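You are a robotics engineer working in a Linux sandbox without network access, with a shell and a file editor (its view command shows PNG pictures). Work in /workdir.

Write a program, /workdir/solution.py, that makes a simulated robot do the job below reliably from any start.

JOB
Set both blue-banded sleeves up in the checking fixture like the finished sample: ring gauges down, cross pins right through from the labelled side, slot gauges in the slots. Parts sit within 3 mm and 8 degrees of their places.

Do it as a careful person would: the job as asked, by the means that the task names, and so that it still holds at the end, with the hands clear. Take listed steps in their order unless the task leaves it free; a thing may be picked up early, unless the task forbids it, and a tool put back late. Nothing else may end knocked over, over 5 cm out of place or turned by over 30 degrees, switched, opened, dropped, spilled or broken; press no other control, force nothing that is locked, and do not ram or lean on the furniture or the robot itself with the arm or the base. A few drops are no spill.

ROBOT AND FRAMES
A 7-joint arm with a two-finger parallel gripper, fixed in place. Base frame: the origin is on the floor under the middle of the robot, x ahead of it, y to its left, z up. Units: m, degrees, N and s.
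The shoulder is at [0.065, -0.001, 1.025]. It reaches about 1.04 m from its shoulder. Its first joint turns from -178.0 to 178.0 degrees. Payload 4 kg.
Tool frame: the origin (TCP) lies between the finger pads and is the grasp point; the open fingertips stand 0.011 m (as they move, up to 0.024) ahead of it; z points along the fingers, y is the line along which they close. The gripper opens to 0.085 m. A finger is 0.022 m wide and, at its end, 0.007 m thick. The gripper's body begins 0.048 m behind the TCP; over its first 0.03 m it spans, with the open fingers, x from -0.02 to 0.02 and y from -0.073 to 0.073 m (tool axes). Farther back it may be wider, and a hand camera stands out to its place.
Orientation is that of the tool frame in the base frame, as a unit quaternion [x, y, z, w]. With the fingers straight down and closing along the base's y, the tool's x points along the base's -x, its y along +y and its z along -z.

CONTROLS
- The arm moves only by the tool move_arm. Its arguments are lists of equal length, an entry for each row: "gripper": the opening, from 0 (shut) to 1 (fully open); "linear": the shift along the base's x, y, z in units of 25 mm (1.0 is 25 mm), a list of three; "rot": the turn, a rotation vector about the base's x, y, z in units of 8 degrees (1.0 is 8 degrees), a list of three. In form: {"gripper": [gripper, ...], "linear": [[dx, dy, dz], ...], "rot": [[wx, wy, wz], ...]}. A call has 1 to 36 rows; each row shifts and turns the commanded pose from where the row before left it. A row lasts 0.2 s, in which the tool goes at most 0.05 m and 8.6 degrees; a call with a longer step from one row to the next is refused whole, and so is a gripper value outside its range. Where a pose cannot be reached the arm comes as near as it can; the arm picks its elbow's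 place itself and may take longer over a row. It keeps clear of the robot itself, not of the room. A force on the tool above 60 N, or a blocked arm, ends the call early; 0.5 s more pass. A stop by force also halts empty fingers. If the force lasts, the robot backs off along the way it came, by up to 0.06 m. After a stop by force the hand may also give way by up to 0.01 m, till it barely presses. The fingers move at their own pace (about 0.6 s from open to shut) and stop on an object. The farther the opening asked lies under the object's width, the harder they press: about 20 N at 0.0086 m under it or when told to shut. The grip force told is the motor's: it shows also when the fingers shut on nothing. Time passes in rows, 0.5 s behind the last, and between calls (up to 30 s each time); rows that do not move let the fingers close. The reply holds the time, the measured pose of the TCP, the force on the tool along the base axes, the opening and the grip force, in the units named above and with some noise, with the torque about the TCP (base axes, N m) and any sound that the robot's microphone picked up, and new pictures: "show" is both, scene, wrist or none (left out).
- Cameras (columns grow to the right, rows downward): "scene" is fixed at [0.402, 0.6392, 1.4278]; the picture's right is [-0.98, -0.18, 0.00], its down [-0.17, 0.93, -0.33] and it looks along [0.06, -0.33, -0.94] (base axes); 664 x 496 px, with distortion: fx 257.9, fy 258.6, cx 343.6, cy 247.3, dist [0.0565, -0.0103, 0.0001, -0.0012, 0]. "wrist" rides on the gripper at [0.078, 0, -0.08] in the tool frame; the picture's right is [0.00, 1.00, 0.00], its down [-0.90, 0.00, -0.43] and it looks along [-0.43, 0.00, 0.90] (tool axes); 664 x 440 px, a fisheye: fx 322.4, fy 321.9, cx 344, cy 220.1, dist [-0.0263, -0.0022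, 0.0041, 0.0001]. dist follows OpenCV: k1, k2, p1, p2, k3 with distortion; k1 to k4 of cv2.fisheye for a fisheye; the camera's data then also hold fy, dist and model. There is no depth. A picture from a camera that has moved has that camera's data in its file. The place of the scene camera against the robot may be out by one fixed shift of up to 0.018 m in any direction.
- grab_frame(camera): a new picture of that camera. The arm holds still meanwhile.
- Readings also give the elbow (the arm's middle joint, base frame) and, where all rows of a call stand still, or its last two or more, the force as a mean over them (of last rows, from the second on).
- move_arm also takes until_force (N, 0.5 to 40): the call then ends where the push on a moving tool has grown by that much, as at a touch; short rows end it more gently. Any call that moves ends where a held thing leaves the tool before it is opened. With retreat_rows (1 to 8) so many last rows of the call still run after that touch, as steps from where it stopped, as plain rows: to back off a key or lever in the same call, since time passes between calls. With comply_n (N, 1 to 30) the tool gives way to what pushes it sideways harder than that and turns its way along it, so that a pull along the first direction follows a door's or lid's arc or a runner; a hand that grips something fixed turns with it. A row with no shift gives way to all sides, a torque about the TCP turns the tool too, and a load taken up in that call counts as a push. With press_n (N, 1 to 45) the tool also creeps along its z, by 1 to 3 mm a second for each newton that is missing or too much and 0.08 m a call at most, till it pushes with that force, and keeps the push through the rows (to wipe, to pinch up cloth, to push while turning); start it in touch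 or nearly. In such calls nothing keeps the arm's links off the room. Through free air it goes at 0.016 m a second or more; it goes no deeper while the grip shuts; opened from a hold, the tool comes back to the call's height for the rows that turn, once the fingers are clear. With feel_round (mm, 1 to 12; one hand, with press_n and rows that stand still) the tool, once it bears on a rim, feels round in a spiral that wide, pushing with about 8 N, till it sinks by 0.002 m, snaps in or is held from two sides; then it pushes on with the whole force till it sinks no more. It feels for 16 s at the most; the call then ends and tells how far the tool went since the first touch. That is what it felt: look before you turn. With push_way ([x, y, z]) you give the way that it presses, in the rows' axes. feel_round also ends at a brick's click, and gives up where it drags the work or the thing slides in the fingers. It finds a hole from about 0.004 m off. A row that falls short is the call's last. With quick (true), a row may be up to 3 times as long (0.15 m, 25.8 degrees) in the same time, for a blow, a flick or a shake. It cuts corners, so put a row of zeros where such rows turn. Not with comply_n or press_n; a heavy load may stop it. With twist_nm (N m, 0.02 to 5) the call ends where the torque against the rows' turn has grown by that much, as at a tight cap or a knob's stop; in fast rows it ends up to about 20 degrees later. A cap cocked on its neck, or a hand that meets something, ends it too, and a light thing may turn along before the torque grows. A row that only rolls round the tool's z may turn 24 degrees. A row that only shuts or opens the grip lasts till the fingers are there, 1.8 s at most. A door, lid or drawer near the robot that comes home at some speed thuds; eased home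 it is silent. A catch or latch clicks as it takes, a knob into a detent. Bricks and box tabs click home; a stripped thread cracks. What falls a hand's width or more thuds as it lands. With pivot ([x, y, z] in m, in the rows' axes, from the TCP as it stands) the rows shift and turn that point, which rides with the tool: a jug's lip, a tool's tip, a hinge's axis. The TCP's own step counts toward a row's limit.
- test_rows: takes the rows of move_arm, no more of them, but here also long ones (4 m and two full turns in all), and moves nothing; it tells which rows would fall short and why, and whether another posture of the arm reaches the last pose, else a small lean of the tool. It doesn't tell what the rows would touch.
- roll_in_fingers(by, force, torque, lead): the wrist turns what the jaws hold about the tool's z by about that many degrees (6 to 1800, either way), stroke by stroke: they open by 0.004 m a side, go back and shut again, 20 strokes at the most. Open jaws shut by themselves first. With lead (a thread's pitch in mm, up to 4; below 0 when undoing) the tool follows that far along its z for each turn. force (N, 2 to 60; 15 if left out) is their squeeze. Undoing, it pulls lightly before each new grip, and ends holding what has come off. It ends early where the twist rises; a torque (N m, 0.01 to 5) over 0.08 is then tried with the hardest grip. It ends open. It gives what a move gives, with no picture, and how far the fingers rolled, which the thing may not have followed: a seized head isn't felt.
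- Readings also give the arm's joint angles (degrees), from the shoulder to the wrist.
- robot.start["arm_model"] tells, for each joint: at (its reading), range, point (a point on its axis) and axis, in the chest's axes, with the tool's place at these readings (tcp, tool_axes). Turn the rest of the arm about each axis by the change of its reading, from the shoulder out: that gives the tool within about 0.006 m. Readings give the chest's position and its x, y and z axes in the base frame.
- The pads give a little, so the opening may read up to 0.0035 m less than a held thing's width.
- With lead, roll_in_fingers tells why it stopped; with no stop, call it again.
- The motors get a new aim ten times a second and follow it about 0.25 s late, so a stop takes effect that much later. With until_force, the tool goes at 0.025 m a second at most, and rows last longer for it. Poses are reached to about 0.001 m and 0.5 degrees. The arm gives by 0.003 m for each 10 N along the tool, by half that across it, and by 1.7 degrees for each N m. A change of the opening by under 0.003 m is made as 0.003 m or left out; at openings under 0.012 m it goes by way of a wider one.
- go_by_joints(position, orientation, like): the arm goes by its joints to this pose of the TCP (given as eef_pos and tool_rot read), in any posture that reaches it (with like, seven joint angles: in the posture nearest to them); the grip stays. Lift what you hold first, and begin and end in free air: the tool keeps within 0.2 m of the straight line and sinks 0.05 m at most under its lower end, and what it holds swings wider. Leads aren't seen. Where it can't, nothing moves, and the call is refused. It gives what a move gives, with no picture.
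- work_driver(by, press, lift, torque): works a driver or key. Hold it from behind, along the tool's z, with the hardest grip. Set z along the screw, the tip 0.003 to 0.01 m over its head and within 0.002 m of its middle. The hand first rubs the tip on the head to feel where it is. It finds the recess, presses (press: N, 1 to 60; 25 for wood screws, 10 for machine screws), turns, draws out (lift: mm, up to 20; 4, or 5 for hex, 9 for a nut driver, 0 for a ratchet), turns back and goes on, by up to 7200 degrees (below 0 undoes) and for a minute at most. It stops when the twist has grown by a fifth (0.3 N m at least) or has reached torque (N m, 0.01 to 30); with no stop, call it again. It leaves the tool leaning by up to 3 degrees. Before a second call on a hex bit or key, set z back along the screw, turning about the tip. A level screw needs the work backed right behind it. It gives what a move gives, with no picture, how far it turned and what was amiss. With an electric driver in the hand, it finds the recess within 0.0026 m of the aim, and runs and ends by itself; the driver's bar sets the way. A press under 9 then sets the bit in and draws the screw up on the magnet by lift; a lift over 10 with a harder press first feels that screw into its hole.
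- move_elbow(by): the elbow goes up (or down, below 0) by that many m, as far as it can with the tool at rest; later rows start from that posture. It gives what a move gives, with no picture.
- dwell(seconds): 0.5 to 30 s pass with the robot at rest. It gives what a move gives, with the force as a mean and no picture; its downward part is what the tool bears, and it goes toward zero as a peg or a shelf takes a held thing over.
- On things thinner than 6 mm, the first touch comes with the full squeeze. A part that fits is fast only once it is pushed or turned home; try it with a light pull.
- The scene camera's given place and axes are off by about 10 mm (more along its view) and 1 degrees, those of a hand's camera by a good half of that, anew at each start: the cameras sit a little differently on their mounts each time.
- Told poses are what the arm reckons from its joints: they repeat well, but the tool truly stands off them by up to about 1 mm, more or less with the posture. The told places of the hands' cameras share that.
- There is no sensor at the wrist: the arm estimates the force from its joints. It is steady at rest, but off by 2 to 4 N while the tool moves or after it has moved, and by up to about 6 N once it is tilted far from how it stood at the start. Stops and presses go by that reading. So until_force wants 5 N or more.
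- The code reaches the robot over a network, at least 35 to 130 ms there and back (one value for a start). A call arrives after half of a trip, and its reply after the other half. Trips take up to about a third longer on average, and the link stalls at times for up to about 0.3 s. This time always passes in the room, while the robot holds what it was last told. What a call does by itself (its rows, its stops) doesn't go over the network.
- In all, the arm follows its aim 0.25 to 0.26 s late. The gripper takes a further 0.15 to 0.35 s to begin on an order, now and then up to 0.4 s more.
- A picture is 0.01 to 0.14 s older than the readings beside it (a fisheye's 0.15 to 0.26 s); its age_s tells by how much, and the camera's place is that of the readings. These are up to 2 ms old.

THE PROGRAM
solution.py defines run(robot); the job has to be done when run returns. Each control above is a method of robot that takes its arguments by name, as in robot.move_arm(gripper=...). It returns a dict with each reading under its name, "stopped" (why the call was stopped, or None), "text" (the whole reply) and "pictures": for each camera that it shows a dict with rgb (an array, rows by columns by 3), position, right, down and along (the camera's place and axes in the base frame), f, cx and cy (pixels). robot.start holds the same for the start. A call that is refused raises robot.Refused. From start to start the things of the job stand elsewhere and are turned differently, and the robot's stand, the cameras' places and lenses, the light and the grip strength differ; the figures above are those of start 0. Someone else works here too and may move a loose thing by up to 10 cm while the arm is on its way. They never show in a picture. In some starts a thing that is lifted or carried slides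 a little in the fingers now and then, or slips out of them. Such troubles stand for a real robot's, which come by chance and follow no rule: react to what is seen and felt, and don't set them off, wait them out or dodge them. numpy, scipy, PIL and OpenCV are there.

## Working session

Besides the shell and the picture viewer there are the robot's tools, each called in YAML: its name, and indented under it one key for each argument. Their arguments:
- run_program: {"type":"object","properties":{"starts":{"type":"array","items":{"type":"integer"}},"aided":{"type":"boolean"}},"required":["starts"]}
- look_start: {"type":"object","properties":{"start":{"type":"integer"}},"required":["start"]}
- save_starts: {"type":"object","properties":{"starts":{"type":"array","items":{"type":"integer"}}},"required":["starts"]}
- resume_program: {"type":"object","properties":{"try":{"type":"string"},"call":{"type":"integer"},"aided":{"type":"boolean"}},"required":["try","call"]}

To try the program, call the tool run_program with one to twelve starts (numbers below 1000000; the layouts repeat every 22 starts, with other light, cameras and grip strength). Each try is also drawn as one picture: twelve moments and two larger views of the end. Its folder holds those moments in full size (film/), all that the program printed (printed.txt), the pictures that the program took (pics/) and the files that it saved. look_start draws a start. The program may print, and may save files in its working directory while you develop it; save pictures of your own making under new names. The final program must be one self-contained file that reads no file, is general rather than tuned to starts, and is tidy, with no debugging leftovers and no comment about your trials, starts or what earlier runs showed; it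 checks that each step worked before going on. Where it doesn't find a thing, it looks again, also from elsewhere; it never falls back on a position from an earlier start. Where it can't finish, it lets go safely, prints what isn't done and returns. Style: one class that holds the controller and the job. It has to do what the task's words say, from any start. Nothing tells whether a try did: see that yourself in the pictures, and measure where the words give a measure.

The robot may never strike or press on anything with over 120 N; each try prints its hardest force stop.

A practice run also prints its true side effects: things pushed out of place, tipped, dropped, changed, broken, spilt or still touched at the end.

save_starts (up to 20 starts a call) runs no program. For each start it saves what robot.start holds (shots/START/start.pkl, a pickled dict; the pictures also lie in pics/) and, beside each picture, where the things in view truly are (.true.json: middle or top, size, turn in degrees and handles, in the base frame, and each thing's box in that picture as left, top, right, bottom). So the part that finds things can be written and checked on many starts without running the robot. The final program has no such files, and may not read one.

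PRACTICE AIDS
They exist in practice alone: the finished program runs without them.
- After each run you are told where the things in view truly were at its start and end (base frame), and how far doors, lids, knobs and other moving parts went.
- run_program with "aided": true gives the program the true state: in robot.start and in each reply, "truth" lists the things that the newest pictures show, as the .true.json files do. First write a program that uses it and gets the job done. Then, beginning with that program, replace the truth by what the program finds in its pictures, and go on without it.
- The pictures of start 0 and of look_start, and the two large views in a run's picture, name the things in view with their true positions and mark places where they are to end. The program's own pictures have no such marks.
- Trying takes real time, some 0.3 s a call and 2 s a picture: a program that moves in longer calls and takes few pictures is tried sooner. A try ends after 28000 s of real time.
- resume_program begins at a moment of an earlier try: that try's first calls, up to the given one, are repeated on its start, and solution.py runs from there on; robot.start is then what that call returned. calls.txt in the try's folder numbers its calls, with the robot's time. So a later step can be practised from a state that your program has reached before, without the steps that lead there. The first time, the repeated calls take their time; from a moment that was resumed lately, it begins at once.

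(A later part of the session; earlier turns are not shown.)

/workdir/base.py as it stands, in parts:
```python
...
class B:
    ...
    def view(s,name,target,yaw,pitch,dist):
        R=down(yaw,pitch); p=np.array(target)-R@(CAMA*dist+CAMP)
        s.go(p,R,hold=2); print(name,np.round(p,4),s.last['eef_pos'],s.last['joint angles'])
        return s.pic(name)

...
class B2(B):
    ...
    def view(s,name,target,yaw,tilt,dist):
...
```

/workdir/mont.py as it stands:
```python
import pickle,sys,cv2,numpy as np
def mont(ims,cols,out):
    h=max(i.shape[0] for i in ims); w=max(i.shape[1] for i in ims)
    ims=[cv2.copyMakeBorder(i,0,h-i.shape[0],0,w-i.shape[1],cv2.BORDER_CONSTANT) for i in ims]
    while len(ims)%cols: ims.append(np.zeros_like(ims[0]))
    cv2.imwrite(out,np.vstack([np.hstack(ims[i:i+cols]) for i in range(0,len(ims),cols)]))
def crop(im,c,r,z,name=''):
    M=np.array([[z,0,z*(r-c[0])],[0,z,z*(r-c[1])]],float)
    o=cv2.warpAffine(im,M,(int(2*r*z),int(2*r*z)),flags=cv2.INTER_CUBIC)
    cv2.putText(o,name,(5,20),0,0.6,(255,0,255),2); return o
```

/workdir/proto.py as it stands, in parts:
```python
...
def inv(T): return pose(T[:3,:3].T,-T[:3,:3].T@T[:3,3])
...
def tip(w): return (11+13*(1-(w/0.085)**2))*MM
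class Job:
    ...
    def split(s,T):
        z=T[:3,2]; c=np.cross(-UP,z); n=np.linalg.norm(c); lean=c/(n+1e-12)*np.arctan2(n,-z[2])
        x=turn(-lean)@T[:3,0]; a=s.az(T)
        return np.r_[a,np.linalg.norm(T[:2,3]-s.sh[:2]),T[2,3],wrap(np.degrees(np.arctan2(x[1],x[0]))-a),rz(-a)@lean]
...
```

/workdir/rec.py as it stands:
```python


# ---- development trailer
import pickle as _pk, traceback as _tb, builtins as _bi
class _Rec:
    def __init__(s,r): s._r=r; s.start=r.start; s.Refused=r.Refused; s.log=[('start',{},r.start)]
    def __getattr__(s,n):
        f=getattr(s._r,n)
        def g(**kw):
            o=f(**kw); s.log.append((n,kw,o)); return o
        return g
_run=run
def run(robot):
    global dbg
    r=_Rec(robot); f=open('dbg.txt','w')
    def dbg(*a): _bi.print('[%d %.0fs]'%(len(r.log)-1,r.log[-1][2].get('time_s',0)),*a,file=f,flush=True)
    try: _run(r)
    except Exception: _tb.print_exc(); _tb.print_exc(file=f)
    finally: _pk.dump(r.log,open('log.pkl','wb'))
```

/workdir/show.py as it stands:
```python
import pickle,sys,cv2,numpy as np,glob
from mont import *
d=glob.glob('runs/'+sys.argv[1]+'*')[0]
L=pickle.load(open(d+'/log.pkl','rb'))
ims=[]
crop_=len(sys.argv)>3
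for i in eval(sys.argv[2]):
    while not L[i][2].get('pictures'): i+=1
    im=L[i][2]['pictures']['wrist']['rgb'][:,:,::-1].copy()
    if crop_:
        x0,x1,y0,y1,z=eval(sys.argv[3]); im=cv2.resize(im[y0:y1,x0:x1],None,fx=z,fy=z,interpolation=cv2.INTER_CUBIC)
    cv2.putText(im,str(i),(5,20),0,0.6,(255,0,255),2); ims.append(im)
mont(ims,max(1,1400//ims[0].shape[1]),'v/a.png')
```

run_program:
  starts: [1,2,3,4,5,6]
  aided: true

```text
start 1: the program ran to its end; ended at 237 s after 103 calls; force stops 0; side effects: none; picture: runs/008_start1/film.png
truly, at the start (base frame, m): ring gauge middle [0.615, 0.433, 0.744], turned 42.0 degrees; blue-banded sleeve middle [0.37, 0.485, 0.764], turned 156.0 degrees; cross pin middle [0.495, 0.28, 0.743], turned 173.0 degrees; slot gauge middle [0.464, 0.403, 0.75], turned -146.0 degrees; ring gauge middle [0.683, 0.22, 0.744], turned 120.0 degrees; blue-banded sleeve middle [0.762, 0.051, 0.764], turned 88.0 degrees; cross pin middle [0.562, 0.147, 0.743], turned -145.0 degrees; slot gauge middle [0.656, 0.121, 0.75], turned -101.0 degrees; checking fixture middle [0.587, 0.332, 0.768], turned -45.0 degrees
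truly, at the end (base frame, m): ring gauge middle [0.553, 0.368, 0.76], turned 46.0 degrees; blue-banded sleeve middle [0.552, 0.368, 0.78], turned 135.0 degrees; cross pin middle [0.542, 0.358, 0.788], turned -43.0 degrees; slot gauge middle [0.552, 0.368, 0.817], turned -134.0 degrees; ring gauge middle [0.623, 0.298, 0.76], turned 136.0 degrees; blue-banded sleeve middle [0.623, 0.297, 0.78], turned 135.0 degrees; cross pin middle [0.612, 0.287, 0.788], turned -46.0 degrees; slot gauge middle [0.623, 0.297, 0.817], turned -135.0 degrees; checking fixture middle [0.588, 0.333, 0.768], turned -45.0 degrees; pulse button middle [0.858, 0.422, 0.81], slid to -0.0 (shut 0.0, open 0.004); bore plug middle [0.834, 0.318, 0.753], turned -135.0 degrees; bore plug middle [0.845, 0.279, 0.753], turned -135.0 degrees; demagnetiser power switch middle [0.911, 0.475, 0.816], turned to 0.0 degrees (shut 0.0, open 60.0)
truly, parts that move: pulse button slides from 0 (shut) to 4 (open) mm: -0 at the start, -0 to -0 on the way, -0 at the end; vice jaw slides from 0 (shut) to 36 (open) mm: 0 at the start, 0 to 0 on the way, 0 at the end; vice crank turns from 0 (shut) to 3240 (open) degrees: 0 at the start, 0 to 0 on the way, 0 at the end; demagnetiser power switch turns from 0 (shut) to 60 (open) degrees: 0 at the start, 0 to 0 on the way, 0 at the end; comparator power button slides from 0 (shut) to 4 (open) mm: -0 at the start, -0 to -0 on the way, -0 at the end; comparator head slides from 0 (shut) to 42 (open) mm: 0.3 at the start, 0.3 to 0.3 on the way, 0.3 at the end; parts scale tare button slides from 0 (shut) to 2 (open) mm: -0 at the start, -0 to -0 on the way, -0 at the end

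start 2: the program ran to its end; ended at 256 s after 116 calls; force stops 0; side effects: none; picture: runs/008_start2/film.png
truly, at the start (base frame, m): ring gauge middle [0.616, 0.464, 0.744], turned -17.0 degrees; blue-banded sleeve middle [0.515, 0.639, 0.764], turned 15.0 degrees; cross pin middle [0.379, 0.543, 0.743], turned 113.0 degrees; slot gauge middle [0.367, 0.662, 0.75], turned -50.0 degrees; ring gauge middle [0.569, 0.263, 0.744], turned -50.0 degrees; blue-banded sleeve middle [0.529, 0.053, 0.764], turned 64.0 degrees; cross pin middle [0.326, 0.369, 0.743], turned 161.0 degrees; slot gauge middle [0.427, 0.093, 0.75], turned -45.0 degrees; checking fixture middle [0.45, 0.37, 0.768], turned -90.0 degrees
truly, at the end (base frame, m): ring gauge middle [0.452, 0.42, 0.76], turned 1.0 degrees; blue-banded sleeve middle [0.451, 0.42, 0.78], turned -3.0 degrees; cross pin middle [0.44, 0.32, 0.788], turned -92.0 degrees; slot gauge middle [0.451, 0.42, 0.817], turned -95.0 degrees; ring gauge middle [0.454, 0.32, 0.76], turned 0.0 degrees; blue-banded sleeve middle [0.455, 0.32, 0.78], turned 89.0 degrees; cross pin middle [0.437, 0.42, 0.788], turned -92.0 degrees; slot gauge middle [0.455, 0.32, 0.821], turned -20.0 degrees; checking fixture middle [0.453, 0.37, 0.768], turned -89.0 degrees; pulse button middle [0.705, 0.242, 0.81], slid to -0.0 (shut 0.0, open 0.004); bore plug middle [0.615, 0.185, 0.753], turned 180.0 degrees; bore plug middle [0.595, 0.15, 0.753], turned 180.0 degrees; demagnetiser power switch middle [0.78, 0.242, 0.816], turned to 0.0 degrees (shut 0.0, open 60.0)
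truly, parts that move: comparator head slides from 0 (shut) to 42 (open) mm: 0.3 at the start, 0.3 to 0.3 on the way, 0.3 at the end; comparator power button slides from 0 (shut) to 4 (open) mm: -0 at the start, -0 to -0 on the way, -0 at the end; comparator zero button slides from 0 (shut) to 4 (open) mm: -0 at the start, -0 to -0 on the way, -0 at the end; pulse button slides from 0 (shut) to 4 (open) mm: -0 at the start, -0 to -0 on the way, -0 at the end; demagnetiser power switch turns from 0 (shut) to 60 (open) degrees: 0 at the start, 0 to 0 on the way, 0 at the end; vice jaw slides from 0 (shut) to 36 (open) mm: 0 at the start, 0 to 0 on the way, 0 at the end; vice crank turns from 0 (shut) to 3240 (open) degrees: 0 at the start, 0 to 0 on the way, 0 at the end

start 3: the program ran to its end; ended at 246 s after 110 calls; force stops 0; side effects: none; picture: runs/008_start3/film.png
truly, at the start (base frame, m): ring gauge middle [0.466, 0.553, 0.744], turned 39.0 degrees; blue-banded sleeve middle [0.318, 0.611, 0.764], turned 38.0 degrees; cross pin middle [0.475, 0.325, 0.743], turned 162.0 degrees; slot gauge middle [0.315, 0.474, 0.75], turned -78.0 degrees; ring gauge middle [0.663, 0.324, 0.744], turned -51.0 degrees; blue-banded sleeve middle [0.77, 0.229, 0.764], turned 64.0 degrees; cross pin middle [0.596, 0.255, 0.743], turned -19.0 degrees; slot gauge middle [0.676, 0.239, 0.75], turned -46.0 degrees; checking fixture middle [0.551, 0.439, 0.768], turned -45.0 degrees; bore plug middle [0.81, 0.386, 0.753], turned -135.0 degrees; bore plug middle [0.799, 0.424, 0.753], turned -135.0 degrees
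truly, at the end (base frame, m): ring gauge middle [0.517, 0.475, 0.76], turned 44.0 degrees; blue-banded sleeve middle [0.517, 0.475, 0.78], turned 41.0 degrees; cross pin middle [0.506, 0.465, 0.788], turned -48.0 degrees; slot gauge middle [0.517, 0.475, 0.817], turned -140.0 degrees; ring gauge middle [0.587, 0.404, 0.76], turned -45.0 degrees; blue-banded sleeve middle [0.587, 0.403, 0.78], turned 42.0 degrees; cross pin middle [0.576, 0.394, 0.788], turned -48.0 degrees; slot gauge middle [0.587, 0.403, 0.817], turned -50.0 degrees; checking fixture middle [0.552, 0.44, 0.768], turned -45.0 degrees; pulse button middle [0.822, 0.528, 0.81], slid to -0.0 (shut 0.0, open 0.004); bore plug middle [0.799, 0.424, 0.753], turned -135.0 degrees; bore plug middle [0.81, 0.386, 0.753], turned -135.0 degrees; demagnetiser power switch middle [0.875, 0.581, 0.816], turned to 0.0 degrees (shut 0.0, open 60.0)
truly, parts that move: pulse button slides from 0 (shut) to 4 (open) mm: -0 at the start, -0 to -0 on the way, -0 at the end; vice jaw slides from 0 (shut) to 36 (open) mm: 0 at the start, 0 to 0 on the way, 0 at the end; demagnetiser power switch turns from 0 (shut) to 60 (open) degrees: 0 at the start, 0 to 0 on the way, 0 at the end; comparator head slides from 0 (shut) to 42 (open) mm: 0.3 at the start, 0.3 to 0.3 on the way, 0.3 at the end; comparator power button slides from 0 (shut) to 4 (open) mm: -0 at the start, -0 to -0 on the way, -0 at the end; comparator zero button slides from 0 (shut) to 4 (open) mm: -0 at the start, -0 to -0 on the way, -0 at the end

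start 4: the program ran to its end; ended at 251 s after 114 calls; force stops 0; side effects: none; picture: runs/008_start4/film.png
truly, at the start (base frame, m): ring gauge middle [0.435, 0.306, 0.744], turned -41.0 degrees; blue-banded sleeve middle [0.488, 0.483, 0.764], turned -82.0 degrees; cross pin middle [0.507, 0.197, 0.743], turned -27.0 degrees; slot gauge middle [0.343, 0.36, 0.75], turned -86.0 degrees; ring gauge middle [0.774, 0.134, 0.744], turned -21.0 degrees; blue-banded sleeve middle [0.867, -0.028, 0.764], turned -107.0 degrees; cross pin middle [0.617, 0.054, 0.743], turned -145.0 degrees; slot gauge middle [0.768, -0.088, 0.75], turned 133.0 degrees; checking fixture middle [0.622, 0.226, 0.768], turned -45.0 degrees
truly, at the end (base frame, m): ring gauge middle [0.587, 0.262, 0.76], turned -45.0 degrees; blue-banded sleeve middle [0.587, 0.261, 0.78], turned -134.0 degrees; cross pin middle [0.577, 0.251, 0.788], turned -44.0 degrees; slot gauge middle [0.586, 0.261, 0.817], turned -135.0 degrees; ring gauge middle [0.658, 0.191, 0.76], turned -46.0 degrees; blue-banded sleeve middle [0.657, 0.191, 0.78], turned -45.0 degrees; cross pin middle [0.647, 0.181, 0.788], turned -45.0 degrees; slot gauge middle [0.657, 0.191, 0.817], turned 135.0 degrees; checking fixture middle [0.622, 0.226, 0.768], turned -45.0 degrees; pulse button middle [0.893, 0.316, 0.81], slid to -0.0 (shut 0.0, open 0.004); bore plug middle [0.87, 0.212, 0.753], turned -135.0 degrees; bore plug middle [0.88, 0.173, 0.753], turned -135.0 degrees; demagnetiser power switch middle [0.946, 0.369, 0.816], turned to 0.0 degrees (shut 0.0, open 60.0)
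truly, parts that move: pulse button slides from 0 (shut) to 4 (open) mm: -0 at the start, -0 to -0 on the way, -0 at the end; vice jaw slides from 0 (shut) to 36 (open) mm: 0 at the start, 0 to 0 on the way, 0 at the end; vice crank turns from 0 (shut) to 3240 (open) degrees: 0 at the start, 0 to 0 on the way, 0 at the end; demagnetiser power switch turns from 0 (shut) to 60 (open) degrees: 0 at the start, 0 to 0 on the way, 0 at the end; comparator power button slides from 0 (shut) to 4 (open) mm: -0 at the start, -0 to -0 on the way, -0 at the end; comparator head slides from 0 (shut) to 42 (open) mm: 0.3 at the start, 0.3 to 0.3 on the way, 0.3 at the end; parts scale tare button slides from 0 (shut) to 2 (open) mm: -0 at the start, -0 to -0 on the way, -0 at the end

start 5: the program ran to its end; ended at 232 s after 110 calls; force stops 0; side effects: none; picture: runs/008_start5/film.png
truly, at the start (base frame, m): ring gauge middle [0.426, 0.585, 0.744], turned -158.0 degrees; blue-banded sleeve middle [0.353, 0.635, 0.764], turned -126.0 degrees; cross pin middle [0.411, 0.481, 0.743], turned 46.0 degrees; slot gauge middle [0.383, 0.427, 0.75], turned 67.0 degrees; ring gauge middle [0.758, 0.325, 0.744], turned 55.0 degrees; blue-banded sleeve middle [0.633, 0.273, 0.764], turned -127.0 degrees; cross pin middle [0.513, 0.328, 0.743], turned -42.0 degrees; slot gauge middle [0.578, 0.245, 0.75], turned 47.0 degrees; checking fixture middle [0.551, 0.439, 0.768], turned -45.0 degrees
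truly, at the end (base frame, m): ring gauge middle [0.517, 0.476, 0.76], turned -135.0 degrees; blue-banded sleeve middle [0.517, 0.476, 0.78], turned -136.0 degrees; cross pin middle [0.507, 0.465, 0.788], turned -45.0 degrees; slot gauge middle [0.517, 0.475, 0.817], turned 44.0 degrees; ring gauge middle [0.759, 0.326, 0.744], turned 59.0 degrees; blue-banded sleeve middle [0.587, 0.404, 0.78], turned -136.0 degrees; cross pin middle [0.577, 0.394, 0.788], turned -46.0 degrees; slot gauge middle [0.587, 0.404, 0.817], turned 45.0 degrees; checking fixture middle [0.552, 0.44, 0.768], turned -46.0 degrees; pulse button middle [0.822, 0.528, 0.81], slid to -0.0 (shut 0.0, open 0.004); bore plug middle [0.799, 0.424, 0.753], turned -135.0 degrees; bore plug middle [0.81, 0.386, 0.753], turned -135.0 degrees; demagnetiser power switch middle [0.875, 0.581, 0.816], turned to 0.0 degrees (shut 0.0, open 60.0)
truly, parts that move: pulse button slides from 0 (shut) to 4 (open) mm: -0 at the start, -0 to -0 on the way, -0 at the end; vice jaw slides from 0 (shut) to 36 (open) mm: 0 at the start, 0 to 0 on the way, 0 at the end; vice crank turns from 0 (shut) to 3240 (open) degrees: 0 at the start, 0 to 0 on the way, 0 at the end; demagnetiser power switch turns from 0 (shut) to 60 (open) degrees: 0 at the start, 0 to 0 on the way, 0 at the end; comparator head slides from 0 (shut) to 42 (open) mm: 0.3 at the start, 0.3 to 0.3 on the way, 0.3 at the end; comparator power button slides from 0 (shut) to 4 (open) mm: -0 at the start, -0 to -0 on the way, -0 at the end

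start 6: the program ran to its end; ended at 232 s after 109 calls; force stops 0; side effects: none; picture: runs/008_start6/film.png
truly, at the start (base frame, m): ring gauge middle [0.489, 0.372, 0.744], turned -65.0 degrees; blue-banded sleeve middle [0.422, 0.492, 0.764], turned -32.0 degrees; cross pin middle [0.461, 0.218, 0.743], turned -87.0 degrees; slot gauge middle [0.368, 0.348, 0.75], turned 167.0 degrees; ring gauge middle [0.727, 0.262, 0.744], turned 87.0 degrees; blue-banded sleeve middle [0.876, 0.033, 0.764], turned 0.0 degrees; cross pin middle [0.596, 0.113, 0.743], turned 87.0 degrees; slot gauge middle [0.702, 0.07, 0.75], turned -9.0 degrees; checking fixture middle [0.587, 0.262, 0.768], turned -45.0 degrees
truly, at the end (base frame, m): ring gauge middle [0.552, 0.297, 0.76], turned -45.0 degrees; blue-banded sleeve middle [0.552, 0.297, 0.78], turned -45.0 degrees; cross pin middle [0.542, 0.287, 0.788], turned -46.0 degrees; slot gauge middle [0.552, 0.297, 0.817], turned 135.0 degrees; ring gauge middle [0.623, 0.226, 0.76], turned 40.0 degrees; blue-banded sleeve middle [0.622, 0.226, 0.78], turned 42.0 degrees; cross pin middle [0.55, 0.1, 0.743], turned 126.0 degrees; slot gauge middle [0.622, 0.226, 0.817], turned -48.0 degrees; checking fixture middle [0.587, 0.262, 0.768], turned -45.0 degrees; pulse button middle [0.858, 0.352, 0.81], slid to -0.0 (shut 0.0, open 0.004); bore plug middle [0.834, 0.248, 0.753], turned -135.0 degrees; bore plug middle [0.845, 0.209, 0.753], turned -135.0 degrees; demagnetiser power switch middle [0.911, 0.405, 0.816], turned to 0.0 degrees (shut 0.0, open 60.0)
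truly, parts that move: pulse button slides from 0 (shut) to 4 (open) mm: -0 at the start, -0 to -0 on the way, -0 at the end; demagnetiser power switch turns from 0 (shut) to 60 (open) degrees: 0 at the start, 0 to 0 on the way, 0 at the end; vice jaw slides from 0 (shut) to 36 (open) mm: 0 at the start, 0 to 0 on the way, 0 at the end; vice crank turns from 0 (shut) to 3240 (open) degrees: 0 at the start, 0 to 0 on the way, 0 at the end; comparator power button slides from 0 (shut) to 4 (open) mm: -0 at the start, -0 to -0 on the way, -0 at the end; comparator head slides from 0 (shut) to 42 (open) mm: 0.3 at the start, 0.3 to 0.3 on the way, 0.3 at the end; comparator zero button slides from 0 (shut) to 4 (open) mm: -0 at the start, -0 to -0 on the way, -0 at the end; parts scale tare button slides from 0 (shut) to 2 (open) mm: -0 at the start, -0 to -0 on the way, -0 at the end
```

```bash
cd /workdir && for s in 1 2 3 4 5 6; do echo == $s; grep -E "SLIDE|MOVED|left the|sound|heard" runs/008_start$s/dbg.txt | cut -c1-160; done; echo; grep -E "seated|entered|turn" runs/008_start2/dbg.txt | cut -c1-200 | tail -22; grep -A8 -B1 "hover" runs/008_start5/dbg.txt | sed -n '/ring/p' | head -0
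```

```text
== 1
[44 105s] SLIDE above ring gauge [-0.04 -0.65  5.4 ] 0 135.0 0.0548
== 2
[21 53s] SLIDE lifted blue-banded sleeve [ 1.43 -1.04 -0.11] 0 64.0 0.0339
[73 174s] SLIDE before cross pin [ 0.84 -0.08  0.43] 4 -90.0 0.0192
== 3
[34 81s] SLIDE lifted ring gauge [ 0.06  1.54 -0.29] 0 39.0 0.0557
[46 109s] SLIDE above ring gauge [-0.45  0.5   7.2 ] 0 -45.0 0.0547
[56 132s] SLIDE lifted cross pin [ 0.27 -1.45 -0.8 ] 0 162.0 0.0195
[81 188s] SLIDE lifted slot gauge [ 0.48  1.33 -1.  ] 0 -78.0 0.024
== 4
[58 136s] SLIDE lifted cross pin [ 0.91  1.05 -0.6 ] 0 -27.0 0.0196
== 5
[19 47s] MOVED blue-banded sleeve [-0.07  0.05  0.  ] -3.0
[25 59s] SLIDE above blue-banded sleeve [-0.55 -0.35  4.2 ] 0 -137.0 0.0343
[50 109s] STOP stopped in row 5: the held thing left the tool; the commanded pose is now the measured one 
[50 109s] SLIDE lifted ring gauge [-10.59  -0.64  58.57] 0 59.0 0.0
[51 113s] SLIDE above ring gauge [-63.96 -87.21  66.18] 0 -135.0 0.0
[62 138s] SLIDE before cross pin [-0.62  0.02 -0.03] 8 -45.0 0.0192
== 6
[46 106s] SLIDE above ring gauge [1.61 1.24 1.26] 0 41.0 0.0556
[71 157s] STOP stopped in row 4: the held thing left the tool; the commanded pose is now the measured one 
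[71 157s] SLIDE before cross pin [ 34.04 -29.53 136.98] 178 127.0 0.0

[25 64s] seated err [ 0.15 -0.4   0.3 ] [-0.05 -0.07 -0.13] F [-1.5, -1.9, -1.6] w 0.0339 25.8 q [ 52  44  20  93 -19  46   9] []
[36 85s] entered err [ 0.06  0.5  46.1 ] [-0.02 -0.19  0.15] F [0.8, -0.4, -3.2] w 0.0556 25.7 q [ 68  44  27  94 -18  34 -19] [([0.451, 0.42, 0.806], 0.0, 0)]
[37 89s] seated err [ 0.36  0.6  -0.2 ] [-0.03 -0.08  0.15] F [-1.3, -0.2, 1.1] w 0.0556 26.3 q [ 66  48  24  95 -20  28 -18] []
[50 113s] entered err [-0.05 -0.37 45.4 ] [ 0.04 -0.25 -0.16] F [-0.4, 0.3, -2.5] w 0.0553 26.0 q [45 41 10 93 -8 46 44] [([0.45, 0.42, 0.76], 0.0, 0), ([0.45, 0.321, 0.805], 0.0, 0)]
[51 116s] seated err [-0.15 -0.27  0.  ] [ 0.06 -0.09 -0.23] F [-1.4, -1.6, 5.5] w 0.0553 26.1 q [44 45  8 95 -9 40 45] []
[63 145s] entered err [-28.49  -0.24   0.06] [-0.09  0.18 -0.15] F [-1.9, -0.7, -1.6] w 0.0192 26.5 q [ 67  47  26  88 -24  51 -33] [([0.409, 0.42, 0.788], -90.0, 0)]
[64 148s] seated err [-1.09 -0.44 -0.24] [-0.21  0.41 -0.04] F [-9.2, -1.0, 1.2] w 0.0192 25.8 q [ 64  48  25  83 -24  54 -32] []
[75 178s] entered err [-40.34   0.26  -0.34] [0.07 0.58 0.27] F [-1.8, 0.6, -1.3] w 0.0192 25.9 q [ 61  39  24 105 -23  42 -24] [([0.397, 0.321, 0.786], -90.0, 5), ([0.438, 0.419, 0.788], -89.0, 3)]
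[76 181s] seated err [ 2.46 -0.44  0.76] [-0.39  0.23  0.16] F [-2.1, -1.1, -0.2] w 0.0192 25.7 q [ 57  42  24  98 -22  46 -22] []
[88 205s]  turn err [0.88 0.05 5.6 ] [-0.15 -0.34 -5.06] F [-0.7, -0.6, 6.8] w 0.0234 26.2 q [ 56  43  15  83 -13  50   3] []
[89 207s]  turn err [0.78 0.25 5.3 ] [ 0.   -0.19 -9.8 ] F [0.2, -0.1, 6.2] w 0.0234 25.8 q [ 57  44  17  83 -14  50  -1] []
[90 208s]  turn err [0.88 0.25 1.6 ] [ -0.09  -0.03 -14.7 ] F [0.2, -1.0, 4.3] w 0.0234 26.3 q [ 58  44  18  83 -15  51  -6] []
[91 210s]  turn err [0.78 1.15 1.6 ] [ -0.15  -0.23 -19.58] F [0.7, 0.5, 7.8] w 0.0234 25.2 q [ 59  44  20  83 -15  51 -10] []
[92 212s]  turn err [0.48 1.25 1.4 ] [ -0.29  -0.23 -24.49] F [1.1, 0.8, 5.7] w 0.0241 25.7 q [ 60  45  21  82 -16  51 -15] []
[106 238s]  turn err [ 0.74 -0.03  7.1 ] [ 0.12  0.12 -4.86] F [-2.1, -1.6, 5.2] w 0.0234 26.2 q [44 39  8 91 -6 51 40] []
[107 240s]  turn err [ 1.04 -0.33  7.1 ] [  0.27  -0.06 -10.04] F [-0.8, -0.7, 5.5] w 0.0234 26.1 q [45 38  9 91 -7 51 36] []
[108 242s]  turn err [ 0.84 -0.23  7.1 ] [  0.07  -0.37 -15.  ] F [-0.2, -0.3, 4.9] w 0.0234 26.1 q [46 38 10 91 -8 51 32] []
[109 243s]  turn err [ 1.24 -0.23  7.  ] [ -0.06  -0.04 -20.09] F [-0.1, 0.7, 4.6] w 0.0234 25.8 q [46 39 12 91 -9 51 28] []
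[110 245s]  turn err [ 1.44 -0.13  7.  ] [ -0.33  -0.26 -24.85] F [-0.2, -0.6, 5.3] w 0.0234 25.9 q [ 47  39  13  91 -10  52  23] []
[111 247s]  turn err [ 1.64 -0.53  7.  ] [ -0.08  -0.21 -29.98] F [-0.6, -1.3, 6.3] w 0.0234 26.2 q [ 48  39  14  91 -11  51  19] []
[112 248s]  turn err [ 1.14 -0.33  6.9 ] [ -0.1   -0.38 -34.96] F [0.3, -0.5, 5.6] w 0.0234 26.7 q [ 49  39  16  91 -12  51  15] []
[113 250s]  turn err [ 1.64 -0.43  6.8 ] [ -0.07  -0.06 -39.85] F [0.0, -1.9, 6.5] w 0.0234 25.6 q [ 49  39  16  91 -13  52  11] []
```

```bash
cd /workdir
mkdir -p src && cat > src/a_geo.py <<'E'
"""Sets two sleeves up in the checking fixture, each with its ring gauge, cross pin and slot gauge.

Everything is found with the wrist camera, by matching solid models of the parts to its pictures.
Poses are 4 x 4 matrices in the base frame. A part's z is its axis, toward its top or its tip.
"""
from itertools import combinations
from types import SimpleNamespace

import cv2
import numpy as np
from scipy.spatial.transform import Rotation

MM = 1e-3
DEG = np.pi / 180
UP = np.array([0.0, 0.0, 1.0])


# ---------------------------------------------------------------------------------------- geometry

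def length(v):
    return np.linalg.norm(v, axis=-1)


def unit(v):
    return v / (length(v)[..., None] + 1e-12)


def wrap(angle, period=360):
    return (angle + period / 2) % period - period / 2


def bearing(v):
    return np.arctan2(v[..., 1], v[..., 0]) / DEG


def angle_between(a, b):
    return np.arccos(np.clip((unit(a) * unit(b)).sum(-1), -1, 1)) / DEG


def shift(vector):
    pose = np.eye(4)
    pose[:3, 3] = vector
    return pose


def turn(vector):
    pose = np.eye(4)
    pose[:3, :3] = cv2.Rodrigues(np.asarray(vector, float))[0]
    return pose


def yaw(angle):
    return turn([0, 0, angle * DEG])


def pitch(angle):
    return turn([0, angle * DEG, 0])


def swing(a, b):
    """The shortest turn that takes direction a to direction b."""
    return turn(unit(np.cross(a, b) + [1e-9, 0, 0]) * angle_between(a, b) * DEG)


def about(point, rotation):
    return shift(point) @ rotation @ shift(-point)


def inverse(pose):
    return np.linalg.inv(pose)


def place(pose, points):
    return np.asarray(points) @ pose[:3, :3].T + pose[:3, 3]


def gap(a, b):
    """The shift and the rotation vector that lead from pose a to pose b."""
    return np.r_[b[:3, 3] - a[:3, 3], Rotation.from_matrix(b[:3, :3] @ a[:3, :3].T).as_rotvec()]


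def nudged(pose, change):
    return shift(change[:3]) @ about(pose[:3, 3], turn(change[3:])) @ pose


def circle(count):
    angles = np.linspace(0, 2 * np.pi, count, endpoint=False)
    return np.c_[np.cos(angles), np.sin(angles)]


def grid(*axes):
    return np.stack(np.meshgrid(*axes, indexing="ij"), -1).reshape(-1, len(axes))


def crossing(eyes, ways, weights, damping=1e-9):
    """The point that lies nearest to all the lines."""
    across = (np.eye(3) - ways[:, :, None] * ways[:, None]) * np.asarray(weights)[:, None, None]
    return np.linalg.solve(across.sum(0) + damping * np.eye(3), np.einsum("nij,nj->i", across, eyes))


# ------------------------------------------------------------------------------------------ solids

NOTHING, BENCH, STEEL, DARK, ORANGE, GREEN, BLUE, HAND = range(8)


def drum(radius, low, high, paint, bore=0.0, x=0.0):
    return SimpleNamespace(corners=None, radius=radius * MM, bore=bore * MM, at=np.array([x * MM, 0]),
                           z=np.array([low, high]) * MM, paint=paint)


def prism(corners, low, high, paint):
    corners = np.array(corners) * MM
    sides = np.roll(corners, -1, 0) - corners
    normals = unit(sides[:, ::-1] * [1, -1])
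    return SimpleNamespace(corners=corners, normals=normals, offsets=(normals * corners).sum(1), bore=0.0,
                           z=np.array([low, high]) * MM, paint=paint)


def box(x, ys, low, high, paint):
    y0, y1 = sorted(ys)
    return prism([(-x, y0), (x, y0), (x, y1), (-x, y1)], low, high, paint)


def through_circle(eyes, ways, radius):
    square = (ways * ways).sum(1) + 1e-12
    middle = -(ways * eyes).sum(1) / square
    half = middle ** 2 - ((eyes * eyes).sum(-1) - radius ** 2) / square
    half = np.where(half > 0, np.sqrt(np.abs(half)), np.nan)
    return middle - half, middle + half


def pierce(solid, eyes, ways):
    """How far each ray runs to the solid, and the face it meets: 0 an end, -1 the bore, above 0 a side."""
    ends = (solid.z - eyes[..., 2:]) / (ways[:, 2:] + 1e-12)
    if solid.corners is None:
        (near, far), side = through_circle(eyes[..., :2] - solid.at, ways[:, :2], solid.radius), 1
    else:
        slope = ways[:, :2] @ solid.normals.T + 1e-12
        hits = (solid.offsets - eyes[..., :2] @ solid.normals.T) / slope
        entries = np.where(slope < 0, hits, -np.inf)
        near, far, side = entries.max(1), np.where(slope > 0, hits, np.inf).min(1), 1 + entries.argmax(1)
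    face = np.where(near > ends.min(1), side, 0)
    near, far = np.maximum(near, ends.min(1)), np.minimum(far, ends.max(1))
    if solid.bore:
        first, last = through_circle(eyes[..., :2] - solid.at, ways[:, :2], solid.bore)
        hollow = (first < near) & (near < last)
        near, face = np.where(hollow, last, near), np.where(hollow, -1, face)
    return np.where((near < far) & (near > 0), near, np.inf), face


def cast(bodies, eyes, ways):
    """Depth, paint and face of the first of the (pose, solids) bodies that each ray meets."""
    depth, paint, face = np.full(len(ways), np.inf), np.zeros(len(ways), int), np.zeros(len(ways), int)
    for pose, solids in bodies:
        own_eyes, own_ways = (eyes - pose[:3, 3]) @ pose[:3, :3], ways @ pose[:3, :3]
        for solid in solids:
            reach, met = pierce(solid, own_eyes, own_ways)
            first = reach < depth - 1e-6
            depth[first], face[first] = reach[first], met[first]
            paint[first] = np.where((met[first] < 0) & (solid.paint == BLUE), STEEL, solid.paint)
    return depth, paint, face


def outlines(solids, eye, spacing):
    """Points and tangents on every line of the solids that may show as an edge from the eye."""
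    points, tangents, lines = [], [], []
    for solid in solids:
        if solid.corners is None:
            for radius in filter(None, (solid.radius, solid.bore)):
                ring = circle(int(2 * np.pi * radius / spacing) + 4)
                for z in solid.z:
                    points.append(np.c_[solid.at + radius * ring, np.full(len(ring), z)])
                    tangents.append(np.c_[-ring[:, 1], ring[:, 0], np.zeros(len(ring))])
            out = eye[:2] - solid.at
            grazing = bearing(out) * DEG + np.arccos(min(1, solid.radius / length(out))) * np.array([1, -1])
            uprights = solid.at + solid.radius * np.c_[np.cos(grazing), np.sin(grazing)]
        else:
            uprights = solid.corners
            lines += [(np.r_[a, z], np.r_[b, z]) for a, b in zip(uprights, np.roll(uprights, -1, 0)) for z in solid.z]
        lines += [(np.r_[foot, solid.z[0]], np.r_[foot, solid.z[1]]) for foot in uprights]
    for a, b in lines:
        count = int(length(b - a) / spacing) + 1
        points.append(a + (b - a) * ((np.arange(count) + 0.5) / count)[:, None])
        tangents.append(np.tile(unit(b - a), (count, 1)))
    return np.concatenate(points), np.concatenate(tangents)

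E
python3 -c "
import pickle
W,P,st,DIM=pickle.load(open('cal2.pkl','rb')); print({k:round(float(x),2) for k,x in DIM.items()})"
python3 show.py 008_start2 "[72,73,75,77]" "(234,454,80,360,1.5)"
```

```text
{'pl': 94.53, 'pw': 34.55, 'ph': 15.14, 'ps': 50.07, 'pr': 10.49, 'pt': 63.17, 'pr2': 8.17, 'pt2': 65.57, 'sr': 17.09, 'b0': 19.72, 'b1': 29.39, 'st': 56.65, 'sb': 10.69, 'sb2': 11.5, 'rr': 27.55, 'rh': 16.54, 'rb': 17.62, 'fr': 16.7, 'f0': 10.89, 'f1': 10.88, 'kr': 11.64, 'k1': 29.11, 'kr2': 10.69, 'k2': 30.4, 'hr': 9.56, 'hl': 17.23, 'nr': 1.35, 'n1': 55.22, 'nr2': 1.02, 'n2': 59.88}
```

View /workdir/v/a.png

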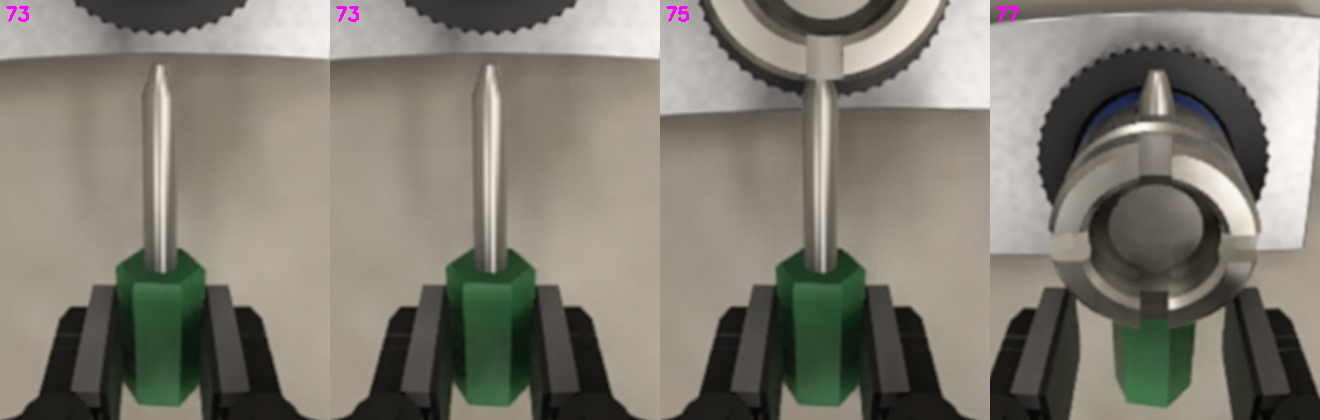

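```bash
cd /workdir && cat > src/b_models.py <<'E'

FIXTURE, SLEEVE, RING, PIN, GAUGE = "fixture", "sleeve", "ring gauge", "cross pin", "slot gauge"
PLATE_TOP, POST_TOP, POST_OFFSET = 16 * MM, 66 * MM, 50 * MM
SLEEVE_TOP, SLEEVE_RADIUS, HOLE_HEIGHT = 58 * MM, 17 * MM, 37 * MM
SHAPES = {
    FIXTURE: [box(94.6, (-34.6, 34.6), 0, 15.4, STEEL)]
    + [drum(*post, STEEL, x=x) for x in (-50, 50) for post in ((10.5, 15.4, 63.3), (8.3, 63.3, 65.8))],
    SLEEVE: [drum(17, 0.5, 19.8, STEEL, 10.9), drum(17, 19.8, 29.6, BLUE, 10.9), drum(17, 29.6, 57, STEEL, 10.9)],
    RING: [drum(27.6, 0.5, 17.3, DARK, 17.6)],
    PIN: [prism(9.8 * circle(6), -17, 17, GREEN), drum(3, 17, 55, STEEL), drum(1.3, 55, 61, STEEL)],
    GAUGE: [drum(10, 0, 7, STEEL), drum(16.8, 7, 10.8, STEEL), drum(11.7, 10.8, 29.3, ORANGE),
            drum(10.8, 29.3, 30.7, ORANGE)],
}


def fingertip(width):
    """How far the fingertips stand ahead of the TCP at an opening."""
    return (24 - 13 * (width / 0.085) ** 2) * MM


def hand_shape(width):
    half, tip = width / MM / 2, fingertip(width) / MM
    solids = [box(38, (-45, 45), -120, -56, HAND)]
    for side in (1, -1):
        solids += [box(11, (side * half, side * (half + 7.5)), tip - 37.5, tip, HAND),
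                   box(9, (side * (half + 7.5), side * (half + 16)), tip - 40, tip - 10, HAND),
                   box(21, (side * (0.65 * half - 1), side * (half + 50)), tip - 90, tip - 41, HAND)]
    return solids


# ---------------------------------------------------------------------------------------- pictures

def project(lens, points):
    """Pixels of points in the frame of a fisheye camera."""
    out = length(points[..., :2]) + 1e-12
    angle = np.arctan2(out, points[..., 2])
    return points[..., :2] * (angle * np.polyval(lens.bend, angle ** 2) / out)[..., None] * lens.focus + lens.centre


def unproject(lens, pixels):
    flat = (pixels - lens.centre) / lens.focus
    angle = length(flat)
    for _ in range(6):
        angle = length(flat) / np.polyval(lens.bend, angle ** 2)
    return np.concatenate([unit(flat) * np.sin(angle)[..., None], np.cos(angle)[..., None]], -1)


def within(view, pixels):
    size = np.array(view.paints.shape[::-1])
    return ((pixels > 4) & (pixels < size - 5)).all(-1) & (length(pixels - view.lens.centre) < 1.02 * view.lens.focus[0])


def pick(image, pixels, how=cv2.INTER_CUBIC):
    """The image's values at any array of pixels."""
    flat = pixels.reshape(-1, 2).astype(np.float32)
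    padded = np.pad(flat, ((0, 1024 - len(flat) % 1024), (0, 0))).reshape(-1, 1024, 2)
    values = cv2.remap(image, padded, None, how, borderMode=cv2.BORDER_REPLICATE)
    return values.reshape(-1, *image.shape[2:])[:len(flat)].reshape(*pixels.shape[:-1], *image.shape[2:])


def bench_colour(rgb):
    """The commonest of the bright, pale colours."""
    pixels = rgb[::4, ::4].reshape(-1, 3)
    pale = pixels[pixels.min(1) > 0.7 * pixels.max(1) + 5]
    return np.median(pale[pale.mean(1) >= 0.8 * np.percentile(pale.mean(1), 85)], 0)


def label_paints(balanced):
    hue, saturation, value = cv2.split(cv2.cvtColor(cv2.GaussianBlur(balanced, (0, 0), 0.7), cv2.COLOR_RGB2HSV))
    coloured = saturation * value > 0.09
    return np.select(
        [coloured & (saturation > 0.5) & (hue > 12) & (hue < 36),
         coloured & (saturation > 0.3) & (hue > 110) & (hue < 165),
         coloured & (saturation > 0.42) & (hue > 208) & (hue < 245),
         value < 0.45,
         (saturation < 0.3) & (hue > 180) & (hue < 290) & (saturation > 0.045),
         (saturation < 0.12) & (value < 1.15)],
        [ORANGE, GREEN, BLUE, DARK, STEEL, BENCH], NOTHING).astype(np.uint8)

E
cat > t10.py <<'E'
exec(open('src/a_geo.py').read()+open('src/b_models.py').read())
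import pickle,glob,sys
from mont import *
PAL=np.array([[255,0,255],[200,200,200],[255,255,0],[0,0,0],[0,128,255],[0,200,0],[255,0,0],[80,80,80]],np.uint8)
ims=[]
for d,i in eval(sys.argv[1]):
    L=pickle.load(open(glob.glob(f'runs/{d}/log.pkl')[0],'rb')); o=L[i][-1]
    rgb=o['pictures']['wrist']['rgb'].astype(np.float32); w=bench_colour(rgb); print(d,w)
    ims+=[rgb[:,:,::-1].astype(np.uint8),PAL[label_paints(rgb/w)]]
mont([cv2.resize(i,None,fx=.7,fy=.7,interpolation=cv2.INTER_AREA) for i in ims],2,'v/a.png')
for d in sorted(glob.glob('runs/005*')):
    L=pickle.load(open(d+'/log.pkl','rb')); print(d[5:],[bench_colour(o['pictures']['wrist']['rgb'].astype(np.float32)).astype(int).tolist() for n,o in L[1:7:2]])
E
python3 t10.py "[('008_start1',2),('008_start3',2),('008_start4',2),('008_start5',3)]"
```

```text
008_start1 [219. 206. 188.]
008_start3 [233. 209. 187.]
008_start4 [154. 147. 139.]
008_start5 [177. 165. 149.]
005_start0 [[205, 199, 185], [203, 197, 183], [211, 205, 190]]
005_start10 [[208, 196, 180], [199, 187, 171], [195, 184, 168]]
005_start11 [[184, 172, 159], [168, 157, 145], [168, 157, 145]]
005_start15 [[234, 229, 209], [218, 213, 193], [207, 201, 183]]
005_start2 [[198, 188, 173], [199, 189, 174], [178, 169, 155]]
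005_start3 [[207, 186, 166], [191, 172, 154], [197, 177, 158]]
005_start4 [[159, 152, 144], [149, 142, 134], [150, 144, 136]]
005_start5 [[210, 196, 177], [197, 184, 166], [188, 175, 158]]
005_start6 [[170, 161, 143], [174, 165, 147], [169, 160, 142]]
005_start7 [[213, 203, 181], [216, 206, 183], [206, 197, 175]]
005_start8 [[189, 178, 164], [175, 166, 152], [175, 166, 152]]
005_start9 [[192, 189, 176], [182, 179, 167], [189, 186, 174]]
```

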